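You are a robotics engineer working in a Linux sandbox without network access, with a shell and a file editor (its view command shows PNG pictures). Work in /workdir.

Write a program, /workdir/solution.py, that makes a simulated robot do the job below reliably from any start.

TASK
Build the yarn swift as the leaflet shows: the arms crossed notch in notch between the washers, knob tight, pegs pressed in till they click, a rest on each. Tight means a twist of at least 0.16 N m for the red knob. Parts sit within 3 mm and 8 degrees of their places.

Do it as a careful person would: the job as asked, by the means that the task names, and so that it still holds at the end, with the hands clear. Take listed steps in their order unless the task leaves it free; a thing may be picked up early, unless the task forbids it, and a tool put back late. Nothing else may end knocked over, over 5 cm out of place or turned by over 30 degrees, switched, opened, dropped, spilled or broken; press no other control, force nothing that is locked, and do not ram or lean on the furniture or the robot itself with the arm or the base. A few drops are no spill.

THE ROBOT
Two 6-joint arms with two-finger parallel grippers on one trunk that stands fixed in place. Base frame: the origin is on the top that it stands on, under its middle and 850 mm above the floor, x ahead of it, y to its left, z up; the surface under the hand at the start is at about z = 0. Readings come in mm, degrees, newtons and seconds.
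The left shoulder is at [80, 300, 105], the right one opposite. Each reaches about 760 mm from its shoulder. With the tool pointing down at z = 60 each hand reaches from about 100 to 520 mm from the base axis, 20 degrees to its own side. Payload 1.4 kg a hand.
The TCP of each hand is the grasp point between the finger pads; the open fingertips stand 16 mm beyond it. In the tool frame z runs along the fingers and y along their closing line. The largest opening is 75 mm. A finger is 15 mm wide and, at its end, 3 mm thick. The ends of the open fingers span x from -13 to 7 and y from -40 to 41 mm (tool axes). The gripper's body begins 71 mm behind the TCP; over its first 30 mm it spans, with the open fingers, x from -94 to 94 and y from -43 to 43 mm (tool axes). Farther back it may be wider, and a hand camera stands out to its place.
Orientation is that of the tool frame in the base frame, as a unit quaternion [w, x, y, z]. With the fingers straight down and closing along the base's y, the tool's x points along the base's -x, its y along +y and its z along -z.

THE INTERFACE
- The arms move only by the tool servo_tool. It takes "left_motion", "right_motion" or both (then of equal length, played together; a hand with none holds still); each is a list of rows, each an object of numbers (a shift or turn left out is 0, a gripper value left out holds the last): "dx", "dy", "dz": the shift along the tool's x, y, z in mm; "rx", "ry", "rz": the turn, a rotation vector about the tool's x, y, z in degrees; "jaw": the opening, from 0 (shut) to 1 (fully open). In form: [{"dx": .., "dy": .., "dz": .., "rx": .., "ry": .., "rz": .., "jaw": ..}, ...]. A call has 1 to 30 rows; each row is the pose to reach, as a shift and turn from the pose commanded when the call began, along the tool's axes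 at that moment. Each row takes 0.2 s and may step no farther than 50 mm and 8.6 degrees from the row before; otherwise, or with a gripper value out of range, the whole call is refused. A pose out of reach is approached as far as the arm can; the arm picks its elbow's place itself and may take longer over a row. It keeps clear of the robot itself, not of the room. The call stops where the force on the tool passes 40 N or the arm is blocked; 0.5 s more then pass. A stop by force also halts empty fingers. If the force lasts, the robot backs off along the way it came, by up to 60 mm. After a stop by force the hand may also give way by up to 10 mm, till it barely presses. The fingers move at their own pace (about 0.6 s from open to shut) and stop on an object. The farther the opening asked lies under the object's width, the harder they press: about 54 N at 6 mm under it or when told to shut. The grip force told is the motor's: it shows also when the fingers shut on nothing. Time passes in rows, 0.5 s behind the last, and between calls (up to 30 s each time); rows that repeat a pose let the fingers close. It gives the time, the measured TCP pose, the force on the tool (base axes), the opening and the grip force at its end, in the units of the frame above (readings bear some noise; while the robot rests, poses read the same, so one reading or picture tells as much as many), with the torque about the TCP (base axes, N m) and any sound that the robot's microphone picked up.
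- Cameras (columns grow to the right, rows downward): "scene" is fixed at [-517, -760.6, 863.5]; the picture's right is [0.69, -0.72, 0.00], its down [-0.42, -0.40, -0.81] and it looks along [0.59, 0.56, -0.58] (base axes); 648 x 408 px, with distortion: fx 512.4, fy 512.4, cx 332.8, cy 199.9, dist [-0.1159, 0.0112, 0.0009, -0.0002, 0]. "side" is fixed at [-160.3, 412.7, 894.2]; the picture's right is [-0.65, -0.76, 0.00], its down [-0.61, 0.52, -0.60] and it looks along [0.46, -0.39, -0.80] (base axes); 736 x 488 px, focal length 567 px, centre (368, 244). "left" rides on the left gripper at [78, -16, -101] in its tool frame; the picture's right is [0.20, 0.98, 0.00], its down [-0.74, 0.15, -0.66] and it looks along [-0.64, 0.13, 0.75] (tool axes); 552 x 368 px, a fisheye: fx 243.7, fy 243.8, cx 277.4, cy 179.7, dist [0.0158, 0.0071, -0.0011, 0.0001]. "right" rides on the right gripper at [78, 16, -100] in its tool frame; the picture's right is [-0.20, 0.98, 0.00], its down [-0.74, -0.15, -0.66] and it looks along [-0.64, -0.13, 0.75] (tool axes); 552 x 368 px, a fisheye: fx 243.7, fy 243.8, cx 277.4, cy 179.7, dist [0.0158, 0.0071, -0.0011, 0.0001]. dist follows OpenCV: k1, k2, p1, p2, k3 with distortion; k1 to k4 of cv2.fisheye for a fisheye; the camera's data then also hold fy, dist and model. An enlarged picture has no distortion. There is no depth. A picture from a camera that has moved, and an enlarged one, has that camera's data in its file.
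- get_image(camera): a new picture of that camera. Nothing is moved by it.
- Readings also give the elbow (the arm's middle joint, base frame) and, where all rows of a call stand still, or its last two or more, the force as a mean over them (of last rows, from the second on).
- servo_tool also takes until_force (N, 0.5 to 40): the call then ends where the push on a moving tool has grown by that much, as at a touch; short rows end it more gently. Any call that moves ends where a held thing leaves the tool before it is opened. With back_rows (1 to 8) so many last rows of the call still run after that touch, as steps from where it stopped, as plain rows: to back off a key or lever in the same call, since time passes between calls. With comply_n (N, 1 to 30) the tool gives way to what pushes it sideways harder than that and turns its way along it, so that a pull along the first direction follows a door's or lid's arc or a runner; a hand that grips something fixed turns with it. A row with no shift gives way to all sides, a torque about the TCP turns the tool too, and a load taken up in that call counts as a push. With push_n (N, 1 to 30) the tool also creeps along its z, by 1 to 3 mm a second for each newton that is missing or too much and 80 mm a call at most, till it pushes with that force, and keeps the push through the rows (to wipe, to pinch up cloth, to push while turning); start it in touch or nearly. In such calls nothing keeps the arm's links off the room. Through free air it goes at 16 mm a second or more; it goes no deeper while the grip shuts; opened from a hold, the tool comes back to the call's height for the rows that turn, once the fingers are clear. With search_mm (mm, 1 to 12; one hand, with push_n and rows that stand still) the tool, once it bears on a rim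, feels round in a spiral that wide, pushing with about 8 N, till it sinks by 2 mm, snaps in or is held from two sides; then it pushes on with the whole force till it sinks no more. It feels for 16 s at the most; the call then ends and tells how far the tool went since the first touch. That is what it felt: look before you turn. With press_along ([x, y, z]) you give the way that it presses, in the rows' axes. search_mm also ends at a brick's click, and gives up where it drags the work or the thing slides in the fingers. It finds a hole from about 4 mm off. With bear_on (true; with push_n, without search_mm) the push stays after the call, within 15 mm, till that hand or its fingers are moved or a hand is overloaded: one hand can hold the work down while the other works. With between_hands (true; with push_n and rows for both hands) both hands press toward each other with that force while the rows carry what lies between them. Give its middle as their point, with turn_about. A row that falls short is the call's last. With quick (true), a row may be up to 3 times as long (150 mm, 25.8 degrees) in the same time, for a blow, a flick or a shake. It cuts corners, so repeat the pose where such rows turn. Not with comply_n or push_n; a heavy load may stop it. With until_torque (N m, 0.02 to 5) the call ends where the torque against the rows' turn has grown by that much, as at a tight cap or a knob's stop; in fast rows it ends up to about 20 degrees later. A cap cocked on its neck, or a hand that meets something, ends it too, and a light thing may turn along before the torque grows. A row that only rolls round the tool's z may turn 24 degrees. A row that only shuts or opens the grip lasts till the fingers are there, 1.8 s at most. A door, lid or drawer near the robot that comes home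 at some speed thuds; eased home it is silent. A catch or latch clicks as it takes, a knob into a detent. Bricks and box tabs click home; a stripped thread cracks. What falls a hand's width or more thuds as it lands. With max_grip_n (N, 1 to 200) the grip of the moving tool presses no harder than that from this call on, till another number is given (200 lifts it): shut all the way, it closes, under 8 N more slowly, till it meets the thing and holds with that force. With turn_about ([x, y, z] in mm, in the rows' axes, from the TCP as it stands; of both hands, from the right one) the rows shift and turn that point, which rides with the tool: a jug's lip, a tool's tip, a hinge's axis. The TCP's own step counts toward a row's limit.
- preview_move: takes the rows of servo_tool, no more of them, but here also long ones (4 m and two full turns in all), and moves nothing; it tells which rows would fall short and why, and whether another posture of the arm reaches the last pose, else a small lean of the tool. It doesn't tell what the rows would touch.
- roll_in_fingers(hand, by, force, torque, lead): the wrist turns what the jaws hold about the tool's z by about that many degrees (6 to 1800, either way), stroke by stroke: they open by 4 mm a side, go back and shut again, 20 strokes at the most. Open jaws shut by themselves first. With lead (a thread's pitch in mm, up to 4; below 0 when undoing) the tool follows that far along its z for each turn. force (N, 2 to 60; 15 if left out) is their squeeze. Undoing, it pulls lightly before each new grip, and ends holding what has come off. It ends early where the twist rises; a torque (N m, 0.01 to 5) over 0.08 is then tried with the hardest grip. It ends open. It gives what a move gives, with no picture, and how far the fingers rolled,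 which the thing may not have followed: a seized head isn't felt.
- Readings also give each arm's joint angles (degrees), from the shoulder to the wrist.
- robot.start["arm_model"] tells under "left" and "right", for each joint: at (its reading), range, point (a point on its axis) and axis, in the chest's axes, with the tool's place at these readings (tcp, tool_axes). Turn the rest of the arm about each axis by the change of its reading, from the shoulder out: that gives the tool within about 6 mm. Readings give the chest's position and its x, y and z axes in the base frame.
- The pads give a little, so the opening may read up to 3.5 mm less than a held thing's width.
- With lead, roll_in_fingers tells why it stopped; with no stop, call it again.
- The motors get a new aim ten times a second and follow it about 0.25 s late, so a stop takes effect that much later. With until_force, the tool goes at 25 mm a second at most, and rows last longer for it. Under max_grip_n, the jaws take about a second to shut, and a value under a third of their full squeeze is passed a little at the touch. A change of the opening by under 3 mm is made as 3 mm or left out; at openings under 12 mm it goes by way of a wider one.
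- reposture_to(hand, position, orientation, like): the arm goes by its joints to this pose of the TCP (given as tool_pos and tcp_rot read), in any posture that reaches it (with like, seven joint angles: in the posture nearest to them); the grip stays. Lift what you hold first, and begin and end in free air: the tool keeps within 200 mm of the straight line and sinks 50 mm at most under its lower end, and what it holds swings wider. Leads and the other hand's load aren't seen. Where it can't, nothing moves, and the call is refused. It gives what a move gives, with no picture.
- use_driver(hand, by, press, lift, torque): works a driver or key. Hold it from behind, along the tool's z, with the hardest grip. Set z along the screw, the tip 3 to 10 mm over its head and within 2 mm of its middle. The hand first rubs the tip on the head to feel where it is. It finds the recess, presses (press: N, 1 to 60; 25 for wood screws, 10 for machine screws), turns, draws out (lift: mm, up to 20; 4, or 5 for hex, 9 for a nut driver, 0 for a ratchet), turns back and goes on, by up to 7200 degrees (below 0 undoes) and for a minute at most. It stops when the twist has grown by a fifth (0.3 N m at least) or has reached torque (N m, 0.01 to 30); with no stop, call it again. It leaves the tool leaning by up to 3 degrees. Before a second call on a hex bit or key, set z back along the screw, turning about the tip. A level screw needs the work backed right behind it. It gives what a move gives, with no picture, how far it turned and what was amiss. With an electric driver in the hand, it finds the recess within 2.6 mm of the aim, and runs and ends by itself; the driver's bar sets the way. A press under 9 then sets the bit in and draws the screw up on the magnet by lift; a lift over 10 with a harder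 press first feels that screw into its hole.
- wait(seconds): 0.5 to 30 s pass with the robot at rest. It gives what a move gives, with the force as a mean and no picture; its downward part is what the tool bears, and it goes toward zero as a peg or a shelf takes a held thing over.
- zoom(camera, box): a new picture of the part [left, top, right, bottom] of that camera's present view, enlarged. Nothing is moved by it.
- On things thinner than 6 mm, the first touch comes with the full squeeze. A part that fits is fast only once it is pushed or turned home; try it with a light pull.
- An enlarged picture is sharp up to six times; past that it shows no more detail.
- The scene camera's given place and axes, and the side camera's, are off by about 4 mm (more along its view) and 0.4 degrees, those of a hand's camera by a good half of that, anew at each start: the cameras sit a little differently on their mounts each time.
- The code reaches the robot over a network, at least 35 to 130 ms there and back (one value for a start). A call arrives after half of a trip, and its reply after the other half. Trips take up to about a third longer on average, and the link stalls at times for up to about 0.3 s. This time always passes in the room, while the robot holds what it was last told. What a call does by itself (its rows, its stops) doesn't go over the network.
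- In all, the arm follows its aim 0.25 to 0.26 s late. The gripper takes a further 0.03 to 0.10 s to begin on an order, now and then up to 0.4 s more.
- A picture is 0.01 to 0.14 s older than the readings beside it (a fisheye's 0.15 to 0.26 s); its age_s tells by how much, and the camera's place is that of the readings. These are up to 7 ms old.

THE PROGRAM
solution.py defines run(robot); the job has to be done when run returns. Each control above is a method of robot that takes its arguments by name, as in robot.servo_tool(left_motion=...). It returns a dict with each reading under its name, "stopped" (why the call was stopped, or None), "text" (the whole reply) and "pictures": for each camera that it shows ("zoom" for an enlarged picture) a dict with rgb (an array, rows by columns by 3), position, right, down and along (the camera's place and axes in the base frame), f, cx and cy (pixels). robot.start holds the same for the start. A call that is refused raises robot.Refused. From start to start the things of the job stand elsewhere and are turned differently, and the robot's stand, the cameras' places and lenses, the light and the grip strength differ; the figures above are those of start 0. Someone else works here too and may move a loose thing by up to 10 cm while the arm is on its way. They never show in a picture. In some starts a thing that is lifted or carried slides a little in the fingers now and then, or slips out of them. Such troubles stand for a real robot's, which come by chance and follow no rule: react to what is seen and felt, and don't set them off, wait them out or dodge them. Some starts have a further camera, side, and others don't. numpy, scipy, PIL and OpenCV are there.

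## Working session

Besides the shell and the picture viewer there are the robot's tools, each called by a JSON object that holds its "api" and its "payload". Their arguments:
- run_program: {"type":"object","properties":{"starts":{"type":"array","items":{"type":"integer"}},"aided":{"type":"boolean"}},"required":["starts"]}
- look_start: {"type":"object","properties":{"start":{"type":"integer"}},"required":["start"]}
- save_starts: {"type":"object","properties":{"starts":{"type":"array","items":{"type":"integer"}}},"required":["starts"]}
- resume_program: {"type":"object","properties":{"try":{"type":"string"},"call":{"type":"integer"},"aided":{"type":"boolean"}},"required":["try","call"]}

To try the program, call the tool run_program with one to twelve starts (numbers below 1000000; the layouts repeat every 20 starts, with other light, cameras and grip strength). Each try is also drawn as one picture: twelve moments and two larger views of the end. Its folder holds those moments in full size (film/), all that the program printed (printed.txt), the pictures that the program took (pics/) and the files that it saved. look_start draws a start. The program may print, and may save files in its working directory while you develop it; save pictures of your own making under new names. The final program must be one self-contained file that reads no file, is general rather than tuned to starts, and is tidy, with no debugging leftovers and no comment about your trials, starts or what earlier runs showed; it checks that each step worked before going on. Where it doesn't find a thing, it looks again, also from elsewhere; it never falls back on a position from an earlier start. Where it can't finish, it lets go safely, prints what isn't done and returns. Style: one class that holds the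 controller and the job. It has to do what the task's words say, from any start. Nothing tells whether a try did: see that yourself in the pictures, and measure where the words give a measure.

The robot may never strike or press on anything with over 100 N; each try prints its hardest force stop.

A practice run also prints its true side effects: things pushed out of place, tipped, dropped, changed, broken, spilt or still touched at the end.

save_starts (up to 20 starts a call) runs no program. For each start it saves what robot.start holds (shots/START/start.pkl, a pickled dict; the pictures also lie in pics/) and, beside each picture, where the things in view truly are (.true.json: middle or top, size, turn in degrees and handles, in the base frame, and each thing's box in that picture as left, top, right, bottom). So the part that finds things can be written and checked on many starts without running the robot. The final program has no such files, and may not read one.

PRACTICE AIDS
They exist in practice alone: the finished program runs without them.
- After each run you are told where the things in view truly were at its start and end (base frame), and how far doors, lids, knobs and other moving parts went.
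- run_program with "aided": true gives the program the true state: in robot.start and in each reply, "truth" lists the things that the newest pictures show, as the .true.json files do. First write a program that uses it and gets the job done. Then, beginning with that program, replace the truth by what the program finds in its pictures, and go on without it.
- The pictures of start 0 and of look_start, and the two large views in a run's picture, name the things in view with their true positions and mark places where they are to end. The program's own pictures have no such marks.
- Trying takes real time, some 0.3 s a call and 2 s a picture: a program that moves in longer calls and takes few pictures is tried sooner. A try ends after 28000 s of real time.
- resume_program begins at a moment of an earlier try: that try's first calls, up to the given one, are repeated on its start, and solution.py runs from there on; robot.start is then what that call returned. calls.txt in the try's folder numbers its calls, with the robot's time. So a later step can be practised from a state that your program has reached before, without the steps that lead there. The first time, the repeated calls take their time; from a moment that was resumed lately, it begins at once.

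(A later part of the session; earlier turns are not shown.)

```bash
cd /workdir && cat src/job.py
```

```text
    # Looking round

    VIEWPOINTS = [((230, 300, 168), 0, 0), ((330, 280, 165), 0, 20), ((215, 140, 168), -48, 0),
                  ((275, 20, 170), -52, 20), ((330, 130, 190), -30, 25), ((200, 10, 190), -65, 20),
                  ((260, 390, 160), 20, 5), ((380, -20, 200), -45, 35)]

    def viewpoint(self, hand, number):
        (x, y, z), yaw, lean = self.VIEWPOINTS[number]
        side = np.sign(hand.foot[1])
        return pointing((x, side * y, z), side * yaw, lean)

    def picture(self, hand, points=None):
        """A new view from a hand's camera: all of it, or enlarged round these points of the room."""
        if points is None:
            return self.view_of(hand, self.robot.get_image(camera=hand.side)['pictures'][hand.side])
        pixels = self.project(hand.first_view, carried(inv(self.tool(hand) @ hand.mount), points))
        half = np.clip(np.ptp(pixels, axis=0).max() / 2 + 12, 46, 130)
        middle = np.clip((pixels.min(0) + pixels.max(0)) / 2, half, np.array(hand.first_view.image.shape[1::-1]) - half)
        box = [int(edge) for edge in (*(middle - half), *(middle + half))]
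        return self.view_of(hand, self.robot.zoom(camera=hand.side, box=box)['pictures']['zoom'])

    def survey(self):
        for hand, names in ((self.left, ['dark arm', 'pale arm', 'washer', 'knob']), (self.right, ['rest', 'peg'])):
            self.slide(hand, (-15, 0, 15), pace=15)
            self.travel(hand, self.viewpoint(hand, 0), 75)
            self.calibrate(self.picture(hand, carried(self.tool(hand), gripper_shape(75).edges[:, :3])))
            if hand is self.left:
                self.discover(hand.first_view, names[:2])
            self.search(hand, names + ['base'], self.missing)
            self.park(hand)

    def search(self, hand, names, wanted):
        """Looks from one viewpoint after another for as long as one of these kinds is wanted."""
        for number in range(len(self.VIEWPOINTS)):
            if not any(wanted(name) for name in names):
                return
            if self.go_to_viewpoint(hand, number):
                view = self.picture(hand)
                self.discover(view, names)
                self.discover(view, names)

    def go_to_viewpoint(self, hand, number):
        options = [(up, nudged(self.viewpoint(hand, number), (0, 0, up))) for up in (0, 40)]
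        pose = self.best_stance(hand, options, 0, self.skin_of(hand, 100))[1] if number else options[0][1]
        return pose is not None and self.travel(hand, pose)

    def park(self, hand):
        if norm(self.meant(hand) - self.viewpoint(hand, 0)) > 25:
            self.travel(hand, self.viewpoint(hand, 0))

    def spot(self, hand, part):
        """Looks whether a part is still about where it was, and finds it anew if it is in the picture."""
        view = self.picture(hand)
        self.track(view, 10, [part, *self.nearby(view, 230)])
        if not self.is_there(part):
            self.track(view, 45, [part])
            if not self.is_there(part):
                self.relocate(view, part)
            self.track(view, 6, [part, *self.nearby(view, 230)])
        if hand.held and not self.matches(hand.held):
            self.track(view, 45, [hand.held])
            self.track(view, 6, [part, *self.nearby(view, 230)])
        if part is self.base and self.mounted('dark arm') and self.is_there(part) and self.cross_evidence(view) < -15:
            self.find_cross(view)
            self.track(view, 4, [part, *self.nearby(view, 230)])
        return self.is_there(part)

    def relocate(self, view, part):
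        start, others = part.pose, self.parts
        self.parts = [other for other in others if other is not part and (other.parent is None or part.name != 'base')]
        guesses, self.parts = self.candidates(view, part.name, 3), others
        for guess in guesses:
            self.place(part, guess.pose)
            part.attitude = guess.attitude
            self.track(view, 10, [part])
            if self.is_there(part):
                return
        self.place(part, start)

    @property
    def base(self):
        return next(part for part in self.parts if part.name == 'base')

    def find_base(self):
        for number, hand in product((2, 3, 4, 5, 7), (self.left, self.right)):
            self.park(self.other(hand))
            if self.go_to_viewpoint(hand, number) and self.spot(hand, self.base):
                return
        raise RuntimeError('the base is not to be seen')

    # Planning the steps

    @staticmethod
    def grip(name, yaw, lean):
        """The tool's pose on a part, in the part's frame."""
        sort = KINDS[name]
        return frame(turn=(0, 0, yaw)) @ pointing(sort.spot, 0, lean) @ frame((0, 0, -sort.depth))

    def places(self, name):
        """The free places for such a part: its parent, where its foot goes there, and how far above it enters."""
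        if name == 'peg':
            places = [Bag(parent=arm, at=(x, 0, 7), entry=11)
                      for arm in self.mounted('dark arm', 'pale arm') for x in (-112, 112)]
        elif name == 'rest':
            places = [Bag(parent=peg, at=(0, 0, 11), entry=88) for peg in self.mounted('peg')]
        else:
            z = {'washer': 77 if self.mounted('washer') else 50, 'knob': 94.5}.get(name, 59)
            return [Bag(parent=self.base, at=(0, 0, z), entry=(92 if name == 'pale arm' else 101) - z)]
        return [place for place in places if not any(
            part.parent is place.parent and norm(part.seat[:3, 3] - place.at) < 50 for part in self.mounted(name))]

    def lean_cost(self, hand, pose, best=0):
        return ((self.turned_from_radial(hand, pose) - best) / 45) ** 2

    @staticmethod
    def stretch_cost(hand, point, easy):
        return (max(0, norm((point - hand.foot)[:2]) - easy) / 30) ** 2

    def pick_stance(self, hand, part, lean):
        sort = KINDS[part.name]
        yaws = (0, 180) if 'arm' in part.name else range(0, 360, 15)
        poses = [part.pose @ self.grip(part.name, yaw, lean) for yaw in yaws]
        stretch = self.stretch_cost(hand, part.pose[:3, 3], 330)
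        options = [(self.lean_cost(hand, pose) + stretch, pose)
                   for pose in poses if abs(self.turned_from_radial(hand, pose)) < 130]
        return self.best_stance(hand, options, sort.rise + 25, gripper_shape(sort.width + 18).skin, [part])

    def on_place(self, name, place, yaw, up=0):
        """A part's pose this far up the way into its place. At an arm's end it leans as the arm will dip."""
        at = carried(place.parent.pose, np.add(place.at, (0, 0, min(up, place.entry))))
        if name == 'pale arm':
            yaw += wrapped(heading(self.mounted('dark arm')[0].pose[:, 0]) - yaw, 90)
        lean = np.cross(self.base.pose[:3, 3] - at, (0, 0, self.DIP.get(name, 0) / 112))
        return frame(at + (0, 0, max(0, up - place.entry)), lean) @ frame(turn=(0, 0, yaw))

    def put_stance(self, hand, name, held, place):
        """The cost and tool pose for putting a part, held so in the tool frame, on this place."""
        at = carried(place.parent.pose, place.at)
        yaws, best, weight = np.arange(0, 360, 7.5), 0, 1
        if name == 'dark arm':
            best, weight = -45 * np.sign(hand.foot[1]), 4
        if name == 'pale arm':
            yaws = heading(self.mounted('dark arm')[0].pose[:, 0]) + np.array([-90, 90])
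        if name == 'peg':
            yaws, weight = [heading(self.base.pose[:3, 3] - at) - heading(-inv(held)[:3, 0])], 4
        stretch = self.stretch_cost(hand, at, 420 if place.parent is self.base else 320)
        poses = [self.on_place(name, place, yaw) @ inv(held) for yaw in yaws]
        options = [(self.lean_cost(hand, pose, best) * weight + stretch, pose)
                   for pose in poses if abs(self.turned_from_radial(hand, pose)) < 80]
        skin, ignored = gripper_shape(KINDS[name].width + 10).skin, [place.parent]
        if place.parent is self.base:
            ignored += self.mounted()
        if 'arm' in name:
            skin = np.vstack([skin, carried(held, KINDS[name].shape.skin)])
        return self.best_stance(hand, options, place.entry + 14, skin, ignored)

    def best_place(self, hand, name, held):
        return min(((*self.put_stance(hand, name, held, place), place) for place in self.places(name)),
                   key=lambda option: option[0])

    def plan(self, name):
        """The cheapest way to mount a part of this kind, as (cost, hand, part, lean)."""
        best = np.inf, None, None, None
        for part in sorted(self.loose(name), key=lambda part: norm(part.pose[:3, 3] - self.base.pose[:3, 3])):
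            for hand, (rank, lean) in product((self.left, self.right), enumerate(KINDS[name].leans)):
                if rank < best[0] and norm(part.pose[:3, 3] - hand.foot) < 540:
                    cost = self.best_place(hand, name, inv(self.grip(name, 0, lean)))[0]
                    if cost < np.inf:
                        cost += self.pick_stance(hand, part, lean)[0] + 2 * rank
                    best = min(best, (cost, hand, part, lean), key=lambda option: option[0])
            if best[0] < np.inf:
                break
        return best

    # Handling

    def holds(self, hand, name):
        return abs(self.read(hand, 'width') - KINDS[name].width) < 5 and self.read(hand, 'grasp_force') > 3

    def line_up(self, hand, goal, watched, points, within, coming=(0, 0, 8)):
        """Settles at the goal, a function of the parts' poses, till a close look agrees."""
        for _ in range(5):
            self.settle(hand, goal(), min(within * .8, 2), coming)
            self.track(self.picture(hand, points()), 4, watched)
            if not self.is_there(watched[0]):
                return False
            if self.off_by(hand, goal()) < within:
                break
        return self.off_by(hand, goal()) < within + 1.5

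    def fetch(self, hand, part, lean):
        """Picks a loose part up; tells whether the hand holds it."""
        sort = KINDS[part.name]
        for _ in range(3):
            pose = self.pick_stance(hand, part, lean)[1]
            if pose is None:
                return False
            grip = inv(part.pose) @ pose
            self.travel(hand, nudged(pose, (0, 0, sort.rise + 25)), sort.width + 18)
            if not self.spot(hand, part):
                self.parts.remove(part)
                return False
            if norm((part.pose @ grip - pose)[:3, 3]) < 18:
                break
        points = part.shape.skin[np.abs(part.shape.skin[:, 0]) < 60]
        if not self.line_up(hand, lambda: nudged(part.pose @ grip, (0, 0, sort.rise)), [part],
                            lambda: carried(part.pose, points), 1.5):
            return False
        self.slide(hand, (0, 0, (part.pose @ grip - self.tool(hand))[2, 3]))
        gripped = self.tool(hand)
        self.set_jaws(hand, 0, sort.squeeze)
        if self.holds(hand, part.name):
            part.origin = part.pose
            part.pose = part.seat = frame((inv(gripped) @ part.pose - inv(grip))[:3, 3] * [1, 0, 1]) @ inv(grip)
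            hand.held, part.hand, part.play, part.miss = part, hand, self.HELD, np.zeros(3)
            self.slide(hand, (0, 0, 14), pace=4)
            self.slide(hand, (0, 0, sort.rise), pace=10)
        return self.still_held(hand)

    def still_held(self, hand):
        if hand.held and self.holds(hand, hand.held.name):
            return True
        if hand.held:
            self.parts.remove(hand.held)
        hand.held = None
        self.set_jaws(hand, 60)
        self.slide(hand, (0, 0, 25), pace=10)
        return False

    def put(self, hand):
        """Puts the held part on its place; tells whether it was let go there."""
        part = hand.held
        for attempt in range(6):
            _, pose, place = self.best_place(hand, part.name, part.pose)
            if pose is None:
                return False
            yaw, parent = heading((pose @ part.pose)[:, 0]), place.parent

            def above(up):
                return nudged(self.on_place(part.name, place, yaw, up), -part.miss) @ inv(part.pose)

            def beside(up):
                return nudged(above(place.entry), self.sidestep(hand, place, above(place.entry), up) + (0, 0, up))

            def points():
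                return np.vstack([carried(parent.pose, np.add(place.at, [*ring(32, 0), *ring(9, place.entry)])),
                                  carried(self.tool(hand) @ part.pose, ring(22, 10))])

            self.travel(hand, beside(16))
            if not self.still_held(hand):
                return False
            if not self.spot(hand, self.base):
                self.find_base()
                continue
            if self.off_by(hand, beside(16)) > 25:
                continue
            hides = part.name in ('dark arm', 'pale arm', 'rest')
            within = 5 if hides else .8 if part.name == 'peg' else 1.1
            coming = (beside(6) - beside(-2))[:3, 3]
            if not self.line_up(hand, lambda: beside(6), [parent, part, self.base, *self.mounted()], points, within, coming):
                continue
            if hides:
                self.follow(hand, [beside(12), above(place.entry + 12)])
                self.settle(hand, above(place.entry + 6), .7)
            if not self.still_held(hand):
                return False
            if self.insert(hand, part, place, above):
                self.let_go(hand, place)
                return True
            if 'pop' in self.heard and parent.name == 'peg':
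                self.unmount(parent)
                return False
        return False

    def unmount(self, part):
        part.parent, part.seat, part.attitude, part.play = None, None, part.pose, self.RESTING

    def sidestep(self, hand, place, pose, up):
        """Where to wait beside the way in: off a post that the part would hide; a peg on the line of sight."""
        if hand.held.name in ('dark arm', 'pale arm', 'rest'):
            return -34 * np.sign(hand.mount[1, 3]) * pose[:3, 1]
        if hand.held.name != 'peg':
            return np.zeros(3)
        sight = pose[:3, :3] @ (hand.mount - hand.held.pose)[:3, 3]
        return sight / sight[2] * [1, 1, 0] * (min(up, 6) + 1)

    def let_go(self, hand, place):
        """Opens the fingers on a part that sits in its place, and rises clear."""
        part, parent, at = hand.held, place.parent, place.at
        yaw = heading((inv(parent.pose) @ self.tool(hand) @ part.pose)[:, 0])
        if part.name == 'pale arm':
            parent, at, yaw = self.mounted('dark arm')[0], (0, 0, 0), 90
        hand.held, part.hand, part.parent, part.play = None, None, parent, self.SEATED[part.name]
        part.seat = frame(at, (0, 0, yaw))
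        part.pose = parent.pose @ part.seat
        self.set_jaws(hand, KINDS[part.name].width + 14)
        self.slide(hand, (0, 0, max(place.entry, KINDS[part.name].rise) + 8), pace=8)

    DIP = {'peg': 2.5, 'rest': 1.5}
    SEATED = {'washer': (.5, .5, .4, 1, 1, 1), 'knob': (.5, .5, 1, 1.5, 1.5, 1), 'peg': (.4, .4, .5, 3, 3, 1),
< truncated 57 characters >(.5, .5, .5, 2.5, 2.5, .5), 'pale arm': (.4, .4, .4, 1.5, 1.5, 1)}

    def lower(self, hand, pose, step=6):
        """Goes down to a pose in short steps, until something holds the tool up; tells whether it got there."""
        least = lag = min(2, (self.tool(hand) - self.meant(hand))[2, 3])
        while (way := (self.tool(hand) - pose)[2, 3]) > 1.5 and lag < least + 4.5:
            shift = np.r_[(pose - self.meant(hand))[:2, 3], -way]
            lag = self.slide(hand, shift * min(1, step / way))
            least = min(least, lag)
        return way < 4

    def work_down(self, hand, pose):
        """Lowers to a pose, wiggling wherever the part catches on a rim."""
        for bearing in (2.5, 2, 3.5):
            if self.lower(hand, pose):
                return True
            self.wiggle(hand, pose, bearing)
        return self.lower(hand, pose)

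    def rise_to(self, hand, pose):
        self.slide(hand, (0, 0, (pose - self.meant(hand))[2, 3]), pace=5)

    def wiggle(self, hand, pose, bearing):
        """Circles over a pose, aiming this far below where the tool is held up."""
        middle = nudged(pose, (0, 0, (self.tool(hand) - pose)[2, 3] - bearing))
        self.follow(hand, [nudged(middle, shift) for shift in [*ring(4.5, 0), *ring(4.5, 0), (0, 0, 0)]])

    def square_up(self, hand, above):
        """Turns the pale arm on the spindle till it lies square to the dark one."""
        for _ in range(4):
            self.track(self.picture(hand), 4, [hand.held, *self.family(self.base)])
            twist = turn_of(above(0) @ inv(self.tool(hand)))[2]
            if abs(twist) < .5:
                return
            self.swing(hand, self.base.pose[:3, 3], np.clip(twist, -8, 8), pace=.6)

    def insert(self, hand, part, place, above):
        """Lowers the held part from over its entry on to its seat; backs out if it does not go in."""
        self.heard = ''
        if part.name == 'peg':
            return self.press_peg(hand, place, above)
        if part.name == 'rest':
            if self.lower(hand, above(place.entry - 22)) and self.lower(hand, above(7), step=12):
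                return True
        elif self.work_down(hand, above(max(place.entry - 10, -1.5))):
            if part.name == 'pale arm':
                self.square_up(hand, above)
            if part.name == 'knob' or self.work_down(hand, above(-.5)):
                return True
        self.rise_to(hand, above(place.entry + 12))
        return False

    def press_peg(self, hand, place, above):
        """Brings the tenon in along the line of sight, where depth errors do not count, and presses till it clicks."""
        start, aim = self.meant(hand), above(place.entry)
        waiting = nudged(aim, self.sidestep(hand, place, aim, 6) + (0, 0, 6))

        def at(up, side):
            return nudged(start, (aim - waiting)[:3, 3] + self.sidestep(hand, place, aim, side) + (0, 0, up))

        self.follow(hand, [at(up, side) for up, side in (
            (4, 4), (2, 2), (1, 1), (0, 0), (-1, -1), (-2, -2), (-3, -3), (-4, -4), (-5, -5), (-7, -5), (-9, -4),
            (-11, -3), (-13, -2), (-14, -1))])
        self.follow(hand, [at(-15, -1)] * 2, push=7)
        if 'snap' not in self.heard and not self.tenon_is_in(hand, place):
            self.follow(hand, [at(-10, -1), at(0, -1), at(10, -1)])
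            return False
        for push in (10, 13, 16, 19, 21, 23, 23):
            if 'snap' not in self.heard:
                self.follow(hand, [nudged(at(-17, -1), shift) for shift in [*ring(2.5 * (push > 15), 0), (0, 0, 0)]],
                            push=push)
        self.follow(hand, [at(-14, -1), at(-11, -1)])
        if 'snap' not in self.heard:
            self.let_go(hand, place)
            raise RuntimeError('a peg stands in its hole, but does not click')
        return True

    def tenon_is_in(self, hand, place):
        """Judges by how deep the peg seems, how far the tool is held up and whether the tenon still shows."""
        arm, peg = place.parent, hand.held
        view = self.picture(hand, carried(arm.pose, np.add(place.at, ring(40, 15))))
        self.track(view, 4, [peg, self.base, *self.mounted()])
        tip, eye = (carried(inv(arm.pose) @ self.tool(hand), pose[:3, 3]) - place.at for pose in (peg.pose, hand.mount))
        sight = tip - eye
        on_axis = tip - sight * (tip[:2] @ sight[:2]) / (sight[:2] @ sight[:2])
        on_top = tip + sight * (place.entry - tip[2]) / sight[2]
        peg.miss = peg.miss + .5 * arm.pose[:3, :2] @ np.clip(on_top[:2], -2.5, 2.5)
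        edges = self.outline(view, peg)
        miss, clear = self.nearest_edges(view, *self.traced(view, inv(hand.mount) @ peg.pose, edges[edges[:, 2] < 10]), 4)
        showing, lag = np.mean(clear * (np.abs(miss) < 2)), (self.tool(hand) - self.meant(hand))[2, 3]
        self.debug = place.entry - tip[2], place.entry - on_axis[2], lag, showing, on_top[0] * np.sign(place.at[0]), on_top[1] * np.sign(place.at[0])
        return 2 * place.entry - tip[2] - on_axis[2] - lag - 10 * showing > 1

    def mount(self, name):
        """Makes one try at mounting a part of this kind; tells whether it is on."""
        self.seek(name, lambda name: not self.loose(name))
        if not self.loose(name):
            raise RuntimeError(f'no loose {name} is to be seen')
        if name in ('pale arm', 'peg', 'rest'):
            self.bring_round(self.left if name == 'pale arm' else self.right, name)
        _, hand, part, lean = self.plan(name)
        if hand is None:
            raise RuntimeError(f'the {name} is out of reach')
        self.park(self.other(hand))
        if self.fetch(hand, part, lean) and self.put(hand):
            return self.confirm(hand, part)
        if hand.held:
            self.put_back(hand)
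        return False

    def confirm(self, hand, part):
        """Looks whether a part sits where it was put. One that is not seen there is sought elsewhere."""
        self.spot(hand, self.base)
        if not self.matches(part):
            self.track(self.picture(hand, carried(part.pose, part.shape.skin)), 4, self.family(self.base))
        if self.matches(part):
            return True
        self.parts.remove(part)
        self.seek(part.name, self.missing)
        if self.missing(part.name):
            self.parts.append(part)
        return part in self.parts

    def seek(self, name, wanted):
        for hand in (self.right, self.left) if name in ('peg', 'rest') else (self.left, self.right):
            if wanted(name):
                self.park(self.other(hand))
                self.search(hand, [name], wanted)

    def put_back(self, hand):
        """Sets the held part down where it was taken from."""
        part = hand.held
        pose, rise = part.origin @ inv(part.pose), KINDS[part.name].rise
        self.travel(hand, nudged(pose, (0, 0, rise + 15)))
        self.settle(hand, nudged(pose, (0, 0, 18)))
        self.lower(hand, pose)
        hand.held, part.hand, part.seat, part.pose, part.play = None, None, None, part.origin, self.RESTING
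        self.set_jaws(hand, KINDS[part.name].width + 14)
        self.slide(hand, (0, 0, rise + 15), pace=8)

    def other(self, hand):
        return self.right if hand is self.left else self.left

    def bring_round(self, hand, name):
        """Turns the cross until a free place for such a part lies well for this hand."""
        for _ in range(5):
            best = np.inf, 0
            for angle in sorted(range(-180, 181, 15), key=abs):
                effort = 2.5 * bool(angle) + abs(angle) / 120
                if effort < best[0]:
                    self.spin_cross(angle)
                    for rank, lean in enumerate(KINDS[name].leans[:2]):
                        cost = self.best_place(hand, name, inv(self.grip(name, 0, lean)))[0]
                        best = min(best, (cost + effort + 2 * rank, angle))
                    self.spin_cross(-angle)
            if not best[1] or not any(self.turn_cross(hand, np.clip(best[1], -most, most)) for most in (90, 60, 30)):
                return

    def turn_cross(self, hand, angle):
        """Takes a peg, or a bare end of an arm, loosely between the fingers and leads it round."""
        pegs, axis, options = self.mounted('peg'), self.base.pose[:3, 3], []
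        for arm, x in product(self.mounted('dark arm', 'pale arm'), (-112, 112)):
            part = next((peg for peg in pegs if peg.parent is arm and peg.seat[0, 3] * x > 0), arm)
            for yaw, lean in product((0, 180), (15, 28)):
                grip = pointing((x, 0, 10 if part is arm else 85), yaw, lean)
                poses = [nudged(arm.pose @ grip, turn=(0, 0, share * angle), about=axis) for share in (0, .5, 1)]
                skin = gripper_shape(KINDS[part.name].width + 24).skin
                cost = self.best_stance(hand, [(lean / 15, poses[0])], 45, skin, [part])[0]
                if cost < np.inf and all(self.within_reach(hand, nudged(pose, (0, 0, up)))
                                         for pose in poses[1:] for up in (0, 45)):
                    cost += max(self.lean_cost(hand, pose) + self.stretch_cost(hand, pose[:3, 3], 330) for pose in poses)
                    options.append((cost, part, arm, grip))
        if not any(option[0] < 14 for option in options):
            return False
        _, part, arm, grip = min(options, key=lambda option: option[0])
        width = KINDS[part.name].width
        self.park(self.other(hand))
        self.travel(hand, nudged(arm.pose @ grip, (0, 0, 45)), width + 24)
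        if self.spot(hand, self.base) and self.off_by(hand, nudged(arm.pose @ grip, (0, 0, 45))) < 30:
            self.settle(hand, nudged(arm.pose @ grip, (0, 0, 38)), 2)
            if self.slide(hand, (0, 0, -38), pace=5) < 8:
                self.set_jaws(hand, width + 5)
                start = self.tool(hand)
                self.swing(hand, self.base.pose[:3, 3], angle, pace=4)
                self.spin_cross(turn_of(self.tool(hand) @ inv(start))[2])
                self.set_jaws(hand, width + 24)
            self.slide(hand, (0, 0, 45), pace=9)
            self.spot(hand, self.base)
        return True

    def screwing_stance(self, knob):
        """The hand, its pose on the knob, and how far it can turn each way from there."""
        options = []
        for hand, lean in product((self.right, self.left), (0, 10, 20, 30)):
            at = knob.pose[:3, 3]
            pose = frame(at) @ self.grip('knob', heading(at - hand.foot), lean)
            if self.within_reach(hand, nudged(pose, (0, 0, 26))):
                back, forth = (sum(10 for _ in takewhile(
                    lambda angle: self.within_reach(hand, nudged(pose, turn=(0, 0, way * angle), about=at)),
                    range(10, 101, 10))) for way in (1, -1))
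                options.append((back + forth - 2 * lean, hand, lean, back, forth))
        if not options:
            raise RuntimeError('the knob is out of reach')
        return max(options, key=lambda option: option[0])[1:]

    def tighten(self):
        """Screws the knob down stroke by stroke, then pulls it tight with the full grip."""
        knob = self.mounted('knob')[0]
        hand, lean, back, forth = self.screwing_stance(knob)
        self.park(self.other(hand))

        def over(up, lean=lean):
            at = carried(self.base.pose, knob.seat[:3, 3])
            return frame(at + (0, 0, up)) @ self.grip('knob', heading(at - hand.foot), lean)

        self.travel(hand, over(45, max(lean, 15)), 50)
        self.spot(hand, self.base)
        self.travel(hand, over(26))
        self.line_up(hand, lambda: over(24), [self.base, *self.mounted()],
                     lambda: carried(self.base.pose, [*ring(45, 70), *ring(15, 118)]), 1.2)
        self.slide(hand, (0, 0, (over(0) - self.tool(hand))[2, 3]))
        axis, firm = self.base.pose[:3, 3], False
        self.swing(hand, axis, back, pace=16, quick=True)
        for _ in range(int(3400 / (back + forth)) + 4):
            start = self.tool(hand)
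            self.set_jaws(hand, 0, 200 if firm else 25)
            drop = min((back + forth) / 360 * 1.25, knob.seat[2, 3] - 86)
            if firm and self.pull_tight(hand, axis, min(back + forth, 75)):
                self.set_jaws(hand, 46)
                break
            firm = not firm and not self.swing(hand, axis, -(back + forth), pace=14, drop=drop, quick=True,
                                               until_torque=.13)
            turned = -heading((self.tool(hand) @ inv(start))[:, 0])
            turned = (turned + 20) % 360 - 20
            knob.seat = nudged(knob.seat, (0, 0, -min(turned / 360 * 1.25, knob.seat[2, 3] - 86)))
            self.set_jaws(hand, 46)
            pose = nudged(over(0), turn=(0, 0, back), about=axis)
            self.follow(hand, [nudged(pose, turn=(0, 0, -angle), about=axis)
                               for angle in np.linspace(turned, 0, int(turned / 18) + 2)], quick=True)
        else:
            raise RuntimeError('the knob did not come tight')
        self.tight = True
        self.slide(hand, (0, 0, 26), pace=7)
        self.travel(hand, over(50, max(lean, 15)))
        self.spot(hand, self.base)
        return True

    def pull_tight(self, hand, axis, most):
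        """Turns the knob in small steps, bearing on it so that the base stays put, till the twist is enough."""
        twists, tight = [0], False
        while not tight and 2 * len(twists) <= most:
            self.swing(hand, axis, -2, pace=4, push=8)
            twists.append(self.read(hand, 'ft_torque')[2])
            tight = min(twists[-2:]) >= self.TIGHT or twists[-1] >= 1.4 * self.TIGHT
        self.drive(hand, [hand.goal])
        return tight

    TIGHT = .33  # N m as read: the 0.16 asked for, the wrist's own friction and a margin
    STEPS = ['washer', 'dark arm', 'pale arm', 'washer', 'knob', 'tighten'] + ['peg'] * 4 + ['rest'] * 4

    def remaining(self):
        steps = list(self.STEPS)
        for name in [part.name for part in self.mounted()] + ['tighten'] * self.tight:
            steps.remove(name)
        return steps

    def do(self, step):
        return self.tighten() if step == 'tighten' else self.mount(step)

    def assemble(self):
        failures = 0
        while self.remaining():
            failures = 0 if self.do(self.remaining()[0]) else failures + 1
            if failures == 6:
                raise RuntimeError(f'the step "{self.remaining()[0]}" keeps failing')

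    def build(self):
        try:
            self.survey()
            self.assemble()
        except (RuntimeError, self.robot.Refused) as trouble:
            print(f'Stopped: {trouble}. Not done: {", ".join(self.remaining())}.')
        for hand in (self.left, self.right):
            if hand.held:
                self.put_back(hand)
            self.park(hand)


def run(robot):
    SwiftBuilder(robot).build()
```

```bash
cd /workdir && cat src/core.py src/move.py
```

```text
"""Builds the yarn swift: washer, crossed arms, washer, knob, four pegs, four rests.

Lengths are in mm and angles in degrees; poses are 4x4 matrices. The parts are
found by colour in the hand cameras and measured by fitting their edges. The same
fits tell how far the joints lie from their readings.
"""
from contextlib import suppress
from itertools import count, product, takewhile
from types import SimpleNamespace as Bag

import cv2
import numpy as np
from scipy.linalg import block_diag
from scipy.spatial import cKDTree
from scipy.spatial.transform import Rotation

inv, norm = np.linalg.inv, np.linalg.norm


def frame(at=(0, 0, 0), turn=(0, 0, 0)):
    """The pose with this position and rotation vector."""
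    pose = np.eye(4)
    pose[:3, :3] = cv2.Rodrigues(np.radians(np.array(turn, float)))[0]
    pose[:3, 3] = at
    return pose


def turn_of(pose):
    return Rotation.from_matrix(pose[:3, :3]).as_rotvec(degrees=True)


def carried(pose, points):
    """Points as placed by one pose, or by each of a stack of poses."""
    return np.asarray(points) @ np.swapaxes(pose[..., :3, :3], -1, -2) + (
        pose[:3, 3] if pose.ndim == 2 else pose[:, None, :3, 3])


def nudged(pose, shift=(0, 0, 0), turn=(0, 0, 0), about=None):
    """The pose turned about a point (its own origin by default), then shifted."""
    about = pose[:3, 3] if about is None else np.asarray(about, float)
    return frame(about + shift, turn) @ frame(-about) @ pose


def pointing(at, yaw, lean):
    """A tool pose with the fingers down, leaning towards the heading yaw."""
    return frame(at, (0, 0, yaw)) @ frame(turn=(0, 180 - lean, 0))


def heading(vector):
    return np.degrees(np.arctan2(vector[1], vector[0]))


def wrapped(angle, period=360):
    return (angle + period / 2) % period - period / 2


def slant(pose):
    return np.degrees(np.arccos(np.clip(pose[2, 2], -1, 1)))


def segment(a, b, gap=1.5):
    """Edge samples along a line, each a point and its tangent."""
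    a, b = np.array(a, float), np.array(b, float)
    size = max(2, round(norm(b - a) / gap))
    along = (np.arange(size)[:, None] + .5) / size
    return np.hstack([a + (b - a) * along, np.tile((b - a) / norm(b - a), (size, 1))])


def circle(radius, z, x=0):
    angle = np.linspace(0, 2 * np.pi, int(np.clip(5 * radius, 24, 160)), endpoint=False)
    cos, sin, flat = np.cos(angle), np.sin(angle), 0 * angle
    return np.c_[x + radius * cos, radius * sin, flat + z, -sin, cos, flat]


def ring(radius, z):
    return circle(radius, z)[::int(np.clip(5 * radius, 24, 160)) // 8, :3]


def turned_shape(profile, bore=0, slack=.15):
    """A round part, given by (radius, height) corners from its foot up; its edges lie within slack of that."""
    radii, heights = np.array(profile, float).T
    rims = profile + [(bore, 0), (bore, heights[-1])] * bool(bore)

    def inside(p):
        return np.hypot(p[..., 0], p[..., 1]) < np.interp(p[..., 2], heights, radii) - .25

    wide, edges = radii.max(), np.vstack([circle(r, z) for r, z in rims])
    skin = [circle(np.interp(z, heights, radii), z)[::6, :3] for z in np.arange(0, heights[-1], 6)]
    return Bag(edges=edges, skin=np.vstack([edges[::4, :3], *skin]), profile=profile, inside=inside, slack=slack,
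               low=np.array([-wide, -wide, 0]), high=np.array([wide, wide, heights[-1]]))


def arm_shape(notch_up):
    """A swift arm along x, with its notch, its bore and its two peg holes."""
    side = [(-130, 0), (130, 0), (130, 18), (15.4, 18), (15.4, 8.85), (-15.4, 8.85), (-15.4, 18), (-130, 18)]
    holes = [(5.5, 0, 0), (5.5, 8.85, 0)] + [(4.2, z, x) for z in (0, 18) for x in (-112, 112)]
    edges = [circle(*hole) for hole in holes]
    for (x0, z0), (x1, z1) in zip(side, side[1:] + side[:1]):
        edges += [segment((x0, y, z0), (x1, y, z1), 2.5) for y in (-15, 15)]
        edges += [segment((x0, -15, z0), (x0, 15, z0), 2)]
    edges = np.vstack(edges)
    if not notch_up:
        edges = edges * [1, 1, -1, 1, 1, -1] + [0, 0, 18, 0, 0, 0]

    def inside(p):
        return (np.abs(p[..., 0]) > 15.6) | ((p[..., 2] if notch_up else 18 - p[..., 2]) < 8.6)

    return Bag(edges=edges, skin=np.array(list(product(range(-130, 131, 10), (-15, 0, 15), (0, 18))), float),
               profile=[], inside=inside, slack=.15, low=np.array([-130, -15, 0]), high=np.array([130, 15, 18]))


def gripper_shape(opening):
    """The gripper in the tool frame: the outline of its fingertips, its skin and the space that it hides."""
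    outline = [((6.7, 2.8, 13.5), (6.55, 6.4, -6)), ((6.6, 2.1, 15.1), (6.25, .9, 15)),
               ((4.9, -.1, 14.85), (-3.4, -.1, 14.8)), ((-5.8, -.1, 13.3), (-17.6, -.1, 0))]
    edges = [segment(*[(x, side * (opening / 2 + y), z) for x, y, z in ends], gap=1)
             for ends in outline for side in (-1, 1)]

    def thickness(back):
        return 3.5 + .19 * back + .25 * np.maximum(back - 35, 0)

    def inside(p):
        back, out = 16 - p[..., 2], np.abs(p[..., 1]) - opening / 2
        return (back > 85) | ((out > -.8) & (out < thickness(back)) & (p[..., 0] > -6.5 - .9 * back))

    skin = [(x, side * (opening / 2 + out), 16 - back) for back in (0, 8, 18, 30, 45, 60) for side in (-1, 1)
            for out in (0, thickness(back)) for x in np.linspace(6.5, -4.5 - .9 * back, 2 + back // 12)]
    skin += product(np.linspace(-94, 10, 7), np.linspace(-43, 43, 6), (-71, -105, -140))
    skin += product((40, 60, 80, 100), np.linspace(-43, 43, 6), (-80, -110))
    return Bag(edges=np.vstack(edges), skin=np.array(skin), profile=[], inside=inside, slack=.15,
               low=np.array([-80, -opening / 2 - 35, -110]), high=np.array([8, opening / 2 + 35, 16.5]))


def kind(shape, colour, spread, body, around=(), guides=((0, 0, 0),), **handling):
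    """A kind of part.

    Its colour is (log red/green, log blue/green, log brightness), seen at the body points and not at
    those around. The guides are its points that must line up when it is put on. For handling: the jaws
    span its width at the point spot, depth beyond the TCP, coming from rise above at one of the leans.
    """
    return Bag(shape=shape, colour=np.array(colour), spread=np.array(spread), body=np.array(body, float),
               around=np.array(around, float).reshape(-1, 3), guides=guides, **handling)


ARM = dict(body=[(0, 0, 14), (-112, 0, 18), (112, 0, 18)], guides=[(-30, 0, 0), (30, 0, 0)],
           width=30, spot=(33, 0, 10), depth=10, rise=22, leans=(25, 32, 39), squeeze=200)
KINDS = {
    'base': kind(turned_shape([(70, 1), (70.2, 8.5), (66.3, 11), (66, 14), (20, 15), (18, 49), (17, 50), (5, 50),
                               (5, 86), (4, 87.5), (4, 99), (3, 101)]),
                 (.36, -.47, 4.8), (.11, .12, .6), [(0, 0, 30), *ring(58, 12), *ring(35, 12)], ring(84, 5)),
    'washer': kind(turned_shape([(16, 0), (16, 9)], bore=5.45),
                   (.02, -.05, 5.45), (.07, .1, .35), ring(11, 8), ring(25, 5),
                   width=32, spot=(0, 0, 7.5), depth=10.5, rise=16, leans=(25, 32, 18, 39), squeeze=30),
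    'dark arm': kind(arm_shape(notch_up=True), (.36, -.25, 4.4), (.13, .13, .6), **ARM),
    'pale arm': kind(arm_shape(notch_up=False), (.13, -.27, 5.3), (.1, .14, .4), **ARM),
    'knob': kind(turned_shape([(10, 0), (10, 7), (14.5, 7.8), (14.5, 19.6), (11.85, 22.8)], slack=.55),
                 (1., -.05, 4.4), (.35, .13, .7), ring(8, 12), ring(26, 12),
                 width=29, spot=(0, 0, 13.5), depth=6, rise=26, leans=(25, 32, 18, 39), squeeze=30),
    'peg': kind(turned_shape([(3, 0), (4, 1.5), (4, 11), (7, 11), (7, 91), (5.85, 96), (3, 99)]),
                (.45, -.6, 4.4), (.13, .16, .7), [(0, 0, z) for z in (50, 16, 28, 40, 62, 74, 86, 94)],
                [(0, 0, -8), (0, 0, 114), *[(0, y, z) for y in (-14, 14) for z in (30, 55, 80)]],
                width=14, spot=(0, 0, 80), depth=4, rise=36, leans=(15, 22, 29), squeeze=200),
    'rest': kind(turned_shape([(19, 0), (19, 9), (11.5, 16)], bore=7.6),
                 (-.75, -.04, 4.6), (.35, .13, .7), ring(14, 9), ring(28, 6),
                 width=38, spot=(0, 0, 7.5), depth=10.5, rise=22, leans=(22, 29, 36), squeeze=30),
}
    # Moving

    BAND = np.array([.37, .75, 1, .8, .72, .65])  # how far friction lets each joint trail its aim
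    STIFFNESS = np.array([80, 80, 80, 10, 10, 10])  # N m per radian

    def joints(self, hand):
        angles = self.read(hand, 'joint angles')[self.JOINTS]
        return (angles + self.solve(hand, self.read_pose(hand), angles)) / 2

    def tool(self, hand):
        return self.true_tool(hand, self.joints(hand))[0]

    def joints_for(self, hand, pose, near=None):
        """The readings at which the tool truly has this pose."""
        return self.solve(hand, frame(-hand.bias[6:]) @ pose, near) - hand.bias[:6]

    def take_stock(self, hand):
        """Starts the aim afresh from where the arm is."""
        hand.aim, hand.goal, hand.lead = self.read_pose(hand), self.joints(hand), np.zeros(6)

    def restart(self, hand):
        """After a stop the commanded pose is not known: commands the pose that is read."""
        self.take_stock(hand)
        position, orientation, like = (self.read(hand, name).tolist() for name in ('tool_pos', 'tcp_rot', 'joint angles'))
        with suppress(self.robot.Refused):
            self.now = self.robot.reposture_to(hand=hand.side, position=position, orientation=orientation, like=like)

    def command(self, hand, aims, jaw=None, **options):
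        """Plays these aims, cut into rows; tells whether they ran to their end."""
        path, pace = [hand.aim], 2.5 if options.get('quick') else 1
        for aim in aims:
            last, step = path[-1], inv(path[-1]) @ aim
            rows = int(max(norm(step[:3, 3]) / 45, norm(turn_of(step)) / 8.4) / pace) + 1
            path += [last @ frame(step[:3, 3] * row / rows, turn_of(step) * row / rows) for row in range(1, rows + 1)]
        while len(path) > 1:
            steps = list(takewhile(lambda step: norm(turn_of(step)) < 155, inv(hand.aim) @ np.array(path[1:31])))
            rows = [dict(zip(('dx', 'dy', 'dz', 'rx', 'ry', 'rz'), map(float, [*step[:3, 3], *turn_of(step)])))
                    for step in steps]
            if jaw is not None:
                rows[0]['jaw'] = jaw / 75
            self.now = self.robot.servo_tool(**{f'{hand.side}_motion': rows}, **options)
            self.heard += str(self.now.get('heard') or '')
            path = path[len(rows):]
            hand.aim = path[0]
            if 'measured' in (self.now['stopped'] or '') or 'out of reach' in self.now['text']:
                self.restart(hand)
                return False
        return True

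    def drive(self, hand, path, push=0, **options):
        """Goes through these joint angles, leading each joint by its friction, and rests there."""
        aims = []
        for joints in path:
            hand.lead, hand.goal = np.clip(hand.lead + 3 * (joints - hand.goal), -self.BAND, self.BAND), joints
            torques = -push * np.degrees(self.forward(hand, joints)[1][2]) / 1000
            joints = joints + hand.lead + hand.trim + np.degrees(torques / self.STIFFNESS)
            aims.append(self.forward(hand, np.clip(joints, *(hand.limits + [1.5, -1.5]).T))[0])
        return self.command(hand, aims + aims[-1:], **options)

    def follow(self, hand, poses, **options):
        path = [hand.goal]
        for pose in poses:
            path.append(self.joints_for(hand, pose, path[-1]))
        return self.drive(hand, path[1:], **options)

    def meant(self, hand):
        """The pose that the tool was last sent to."""
        return self.true_tool(hand, hand.goal)[0]

    def slide(self, hand, shift, pace=2.5, **options):
        """Shifts the tool along a straight line; returns how far above its goal it ends."""
        start, rows = self.meant(hand), int(norm(shift) / pace) + 1
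        self.follow(hand, [nudged(start, np.array(shift) * row / rows) for row in range(1, rows + 1)], **options)
        return self.tool(hand)[2, 3] - start[2, 3] - shift[2]

    def swing(self, hand, about, angle, pace, drop=0, **options):
        """Turns the tool round an upright axis, by pace degrees a row."""
        start, shares = self.meant(hand), np.linspace(0, 1, int(abs(angle) / pace) + 2)[1:]
        return self.follow(hand, [nudged(start, (0, 0, -drop * share), (0, 0, angle * share), about)
                                  for share in shares], **options)

    def settle(self, hand, pose, within=.6, coming=(0, 0, 8)):
        """Comes to rest at a pose, every joint against its friction as on the way on from there."""
        joints = self.joints_for(hand, pose, hand.goal)
        back = self.joints_for(hand, nudged(pose, coming), joints) - joints
        back += np.where(back > -.05, 1, -1) * [1, 1.7, 1.7, 1.7, 1.7, 1.4]
        for gain in (.9, .6, .6, .5, .5):
            self.drive(hand, [joints + back * share for share in (.5, 1, 1, .83, .66, .5, .37, .24, .13, .06, 0)])
            if self.off_by(hand, pose) < within:
                return
            hand.trim = hand.trim + gain * (joints - self.joints(hand))
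            if np.abs(hand.trim).max() > 2.5:
                hand.trim = np.zeros(6)
                self.restart(hand)

    def off_by(self, hand, pose):
        """How far the fingertips, or what they hold, lie beside where they would be with the tool at this pose."""
        points = [(0, 0, 10)] if hand.held is None else carried(hand.held.pose, KINDS[hand.held.name].guides)
        return norm((carried(self.tool(hand), points) - carried(pose, points)) * [1, 1, .3], axis=1).max()

    def set_jaws(self, hand, opening, squeeze=200):
        self.command(hand, [hand.aim] * 3, jaw=opening, max_grip_n=squeeze)

    # Planning

    def obstacles(self, ignored=()):
        skins = [carried(part.pose, part.shape.skin) for part in self.parts if part.hand is None and part not in ignored]
        return cKDTree(np.vstack([np.full((1, 3), 1e4), *skins]))

    @staticmethod
    def skin_of(hand, opening):
        held = [carried(hand.held.pose, hand.held.shape.skin)] if hand.held else []
        return np.vstack([gripper_shape(opening).skin, *held])

    def within_reach(self, hand, pose):
        joints = self.joints_for(hand, pose)
        margin = min((joints - hand.limits[:, 0]).min(), (hand.limits[:, 1] - joints).min())
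        camera = carried(pose, hand.mount[:3, 3]) - hand.foot
        return (margin > 4 and np.abs(self.true_tool(hand, joints)[0] - pose).max() < .1
                and norm(camera[:2]) > 110 and abs(joints[4] - 90) < 65)

    def best_stance(self, hand, options, rise, skin, ignored=()):
        """Out of (cost, pose) options, the best that stays in reach and clear up to this far above the pose."""
        obstacles, best = self.obstacles(ignored), (np.inf, None)
        for cost, pose in sorted(options, key=lambda option: option[0]):
            if cost >= best[0]:
                break
            poses = [nudged(pose, (0, 0, up)) for up in (rise, 0, rise / 2)]
            gap = obstacles.query(carried(np.array(poses), skin), distance_upper_bound=22)[0].min()
            cost += (max(0, 22 - gap) / 7) ** 2
            if gap > 2 and cost < best[0] and all(self.within_reach(hand, each) for each in poses[:2]):
                best = cost, pose
        return best

    def turned_from_radial(self, hand, pose):
        return wrapped(heading(-pose[:3, 0]) - heading(pose[:3, 3] - hand.foot))

    def travel(self, hand, pose, opening=None):
        """Goes to a pose through free air, in an arch as high as the things in between demand."""
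        skin = self.skin_of(hand, opening or float(self.read(hand, 'width')))
        start, end, obstacles = hand.goal, self.joints_for(hand, pose), self.obstacles()

        def arch(height, edge, steps):
            share = np.linspace(0, 1, steps + 1)[1:, None]
            across = np.clip((share - edge / 2) / (1 - edge), 0, 1)
            lift = height * np.sin(np.pi / 2 * np.minimum(1, np.minimum(share, 1 - share) / .3))
            return start + (end - start) * across + lift * [0, -1, 0, 0, 0, 0]

        def risk(route):
            points = carried(np.array([self.true_tool(hand, joints)[0] for joints in arch(*route, 24)]), skin)
            gaps = np.minimum(obstacles.query(points, distance_upper_bound=35)[0], points[..., 2] - self.BOARD).min(1)
            paces = norm(np.gradient(points, axis=0), axis=-1).mean(1) / 15
            return np.maximum(35 - gaps, 0) ** 3 @ paces + 100 * route[0]

        route = min([(0, 0), *product((6, 12, 20, 30), (.2, .45))], key=risk)
        steps = int(np.abs(end - start).max() / 6.5 + route[0] / 3) + 3
        if not self.drive(hand, arch(*route, steps), jaw=opening):
            self.drive(hand, [hand.goal + np.array([0, -6, 0, 0, 0, 0])])
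            return False
        return True
```

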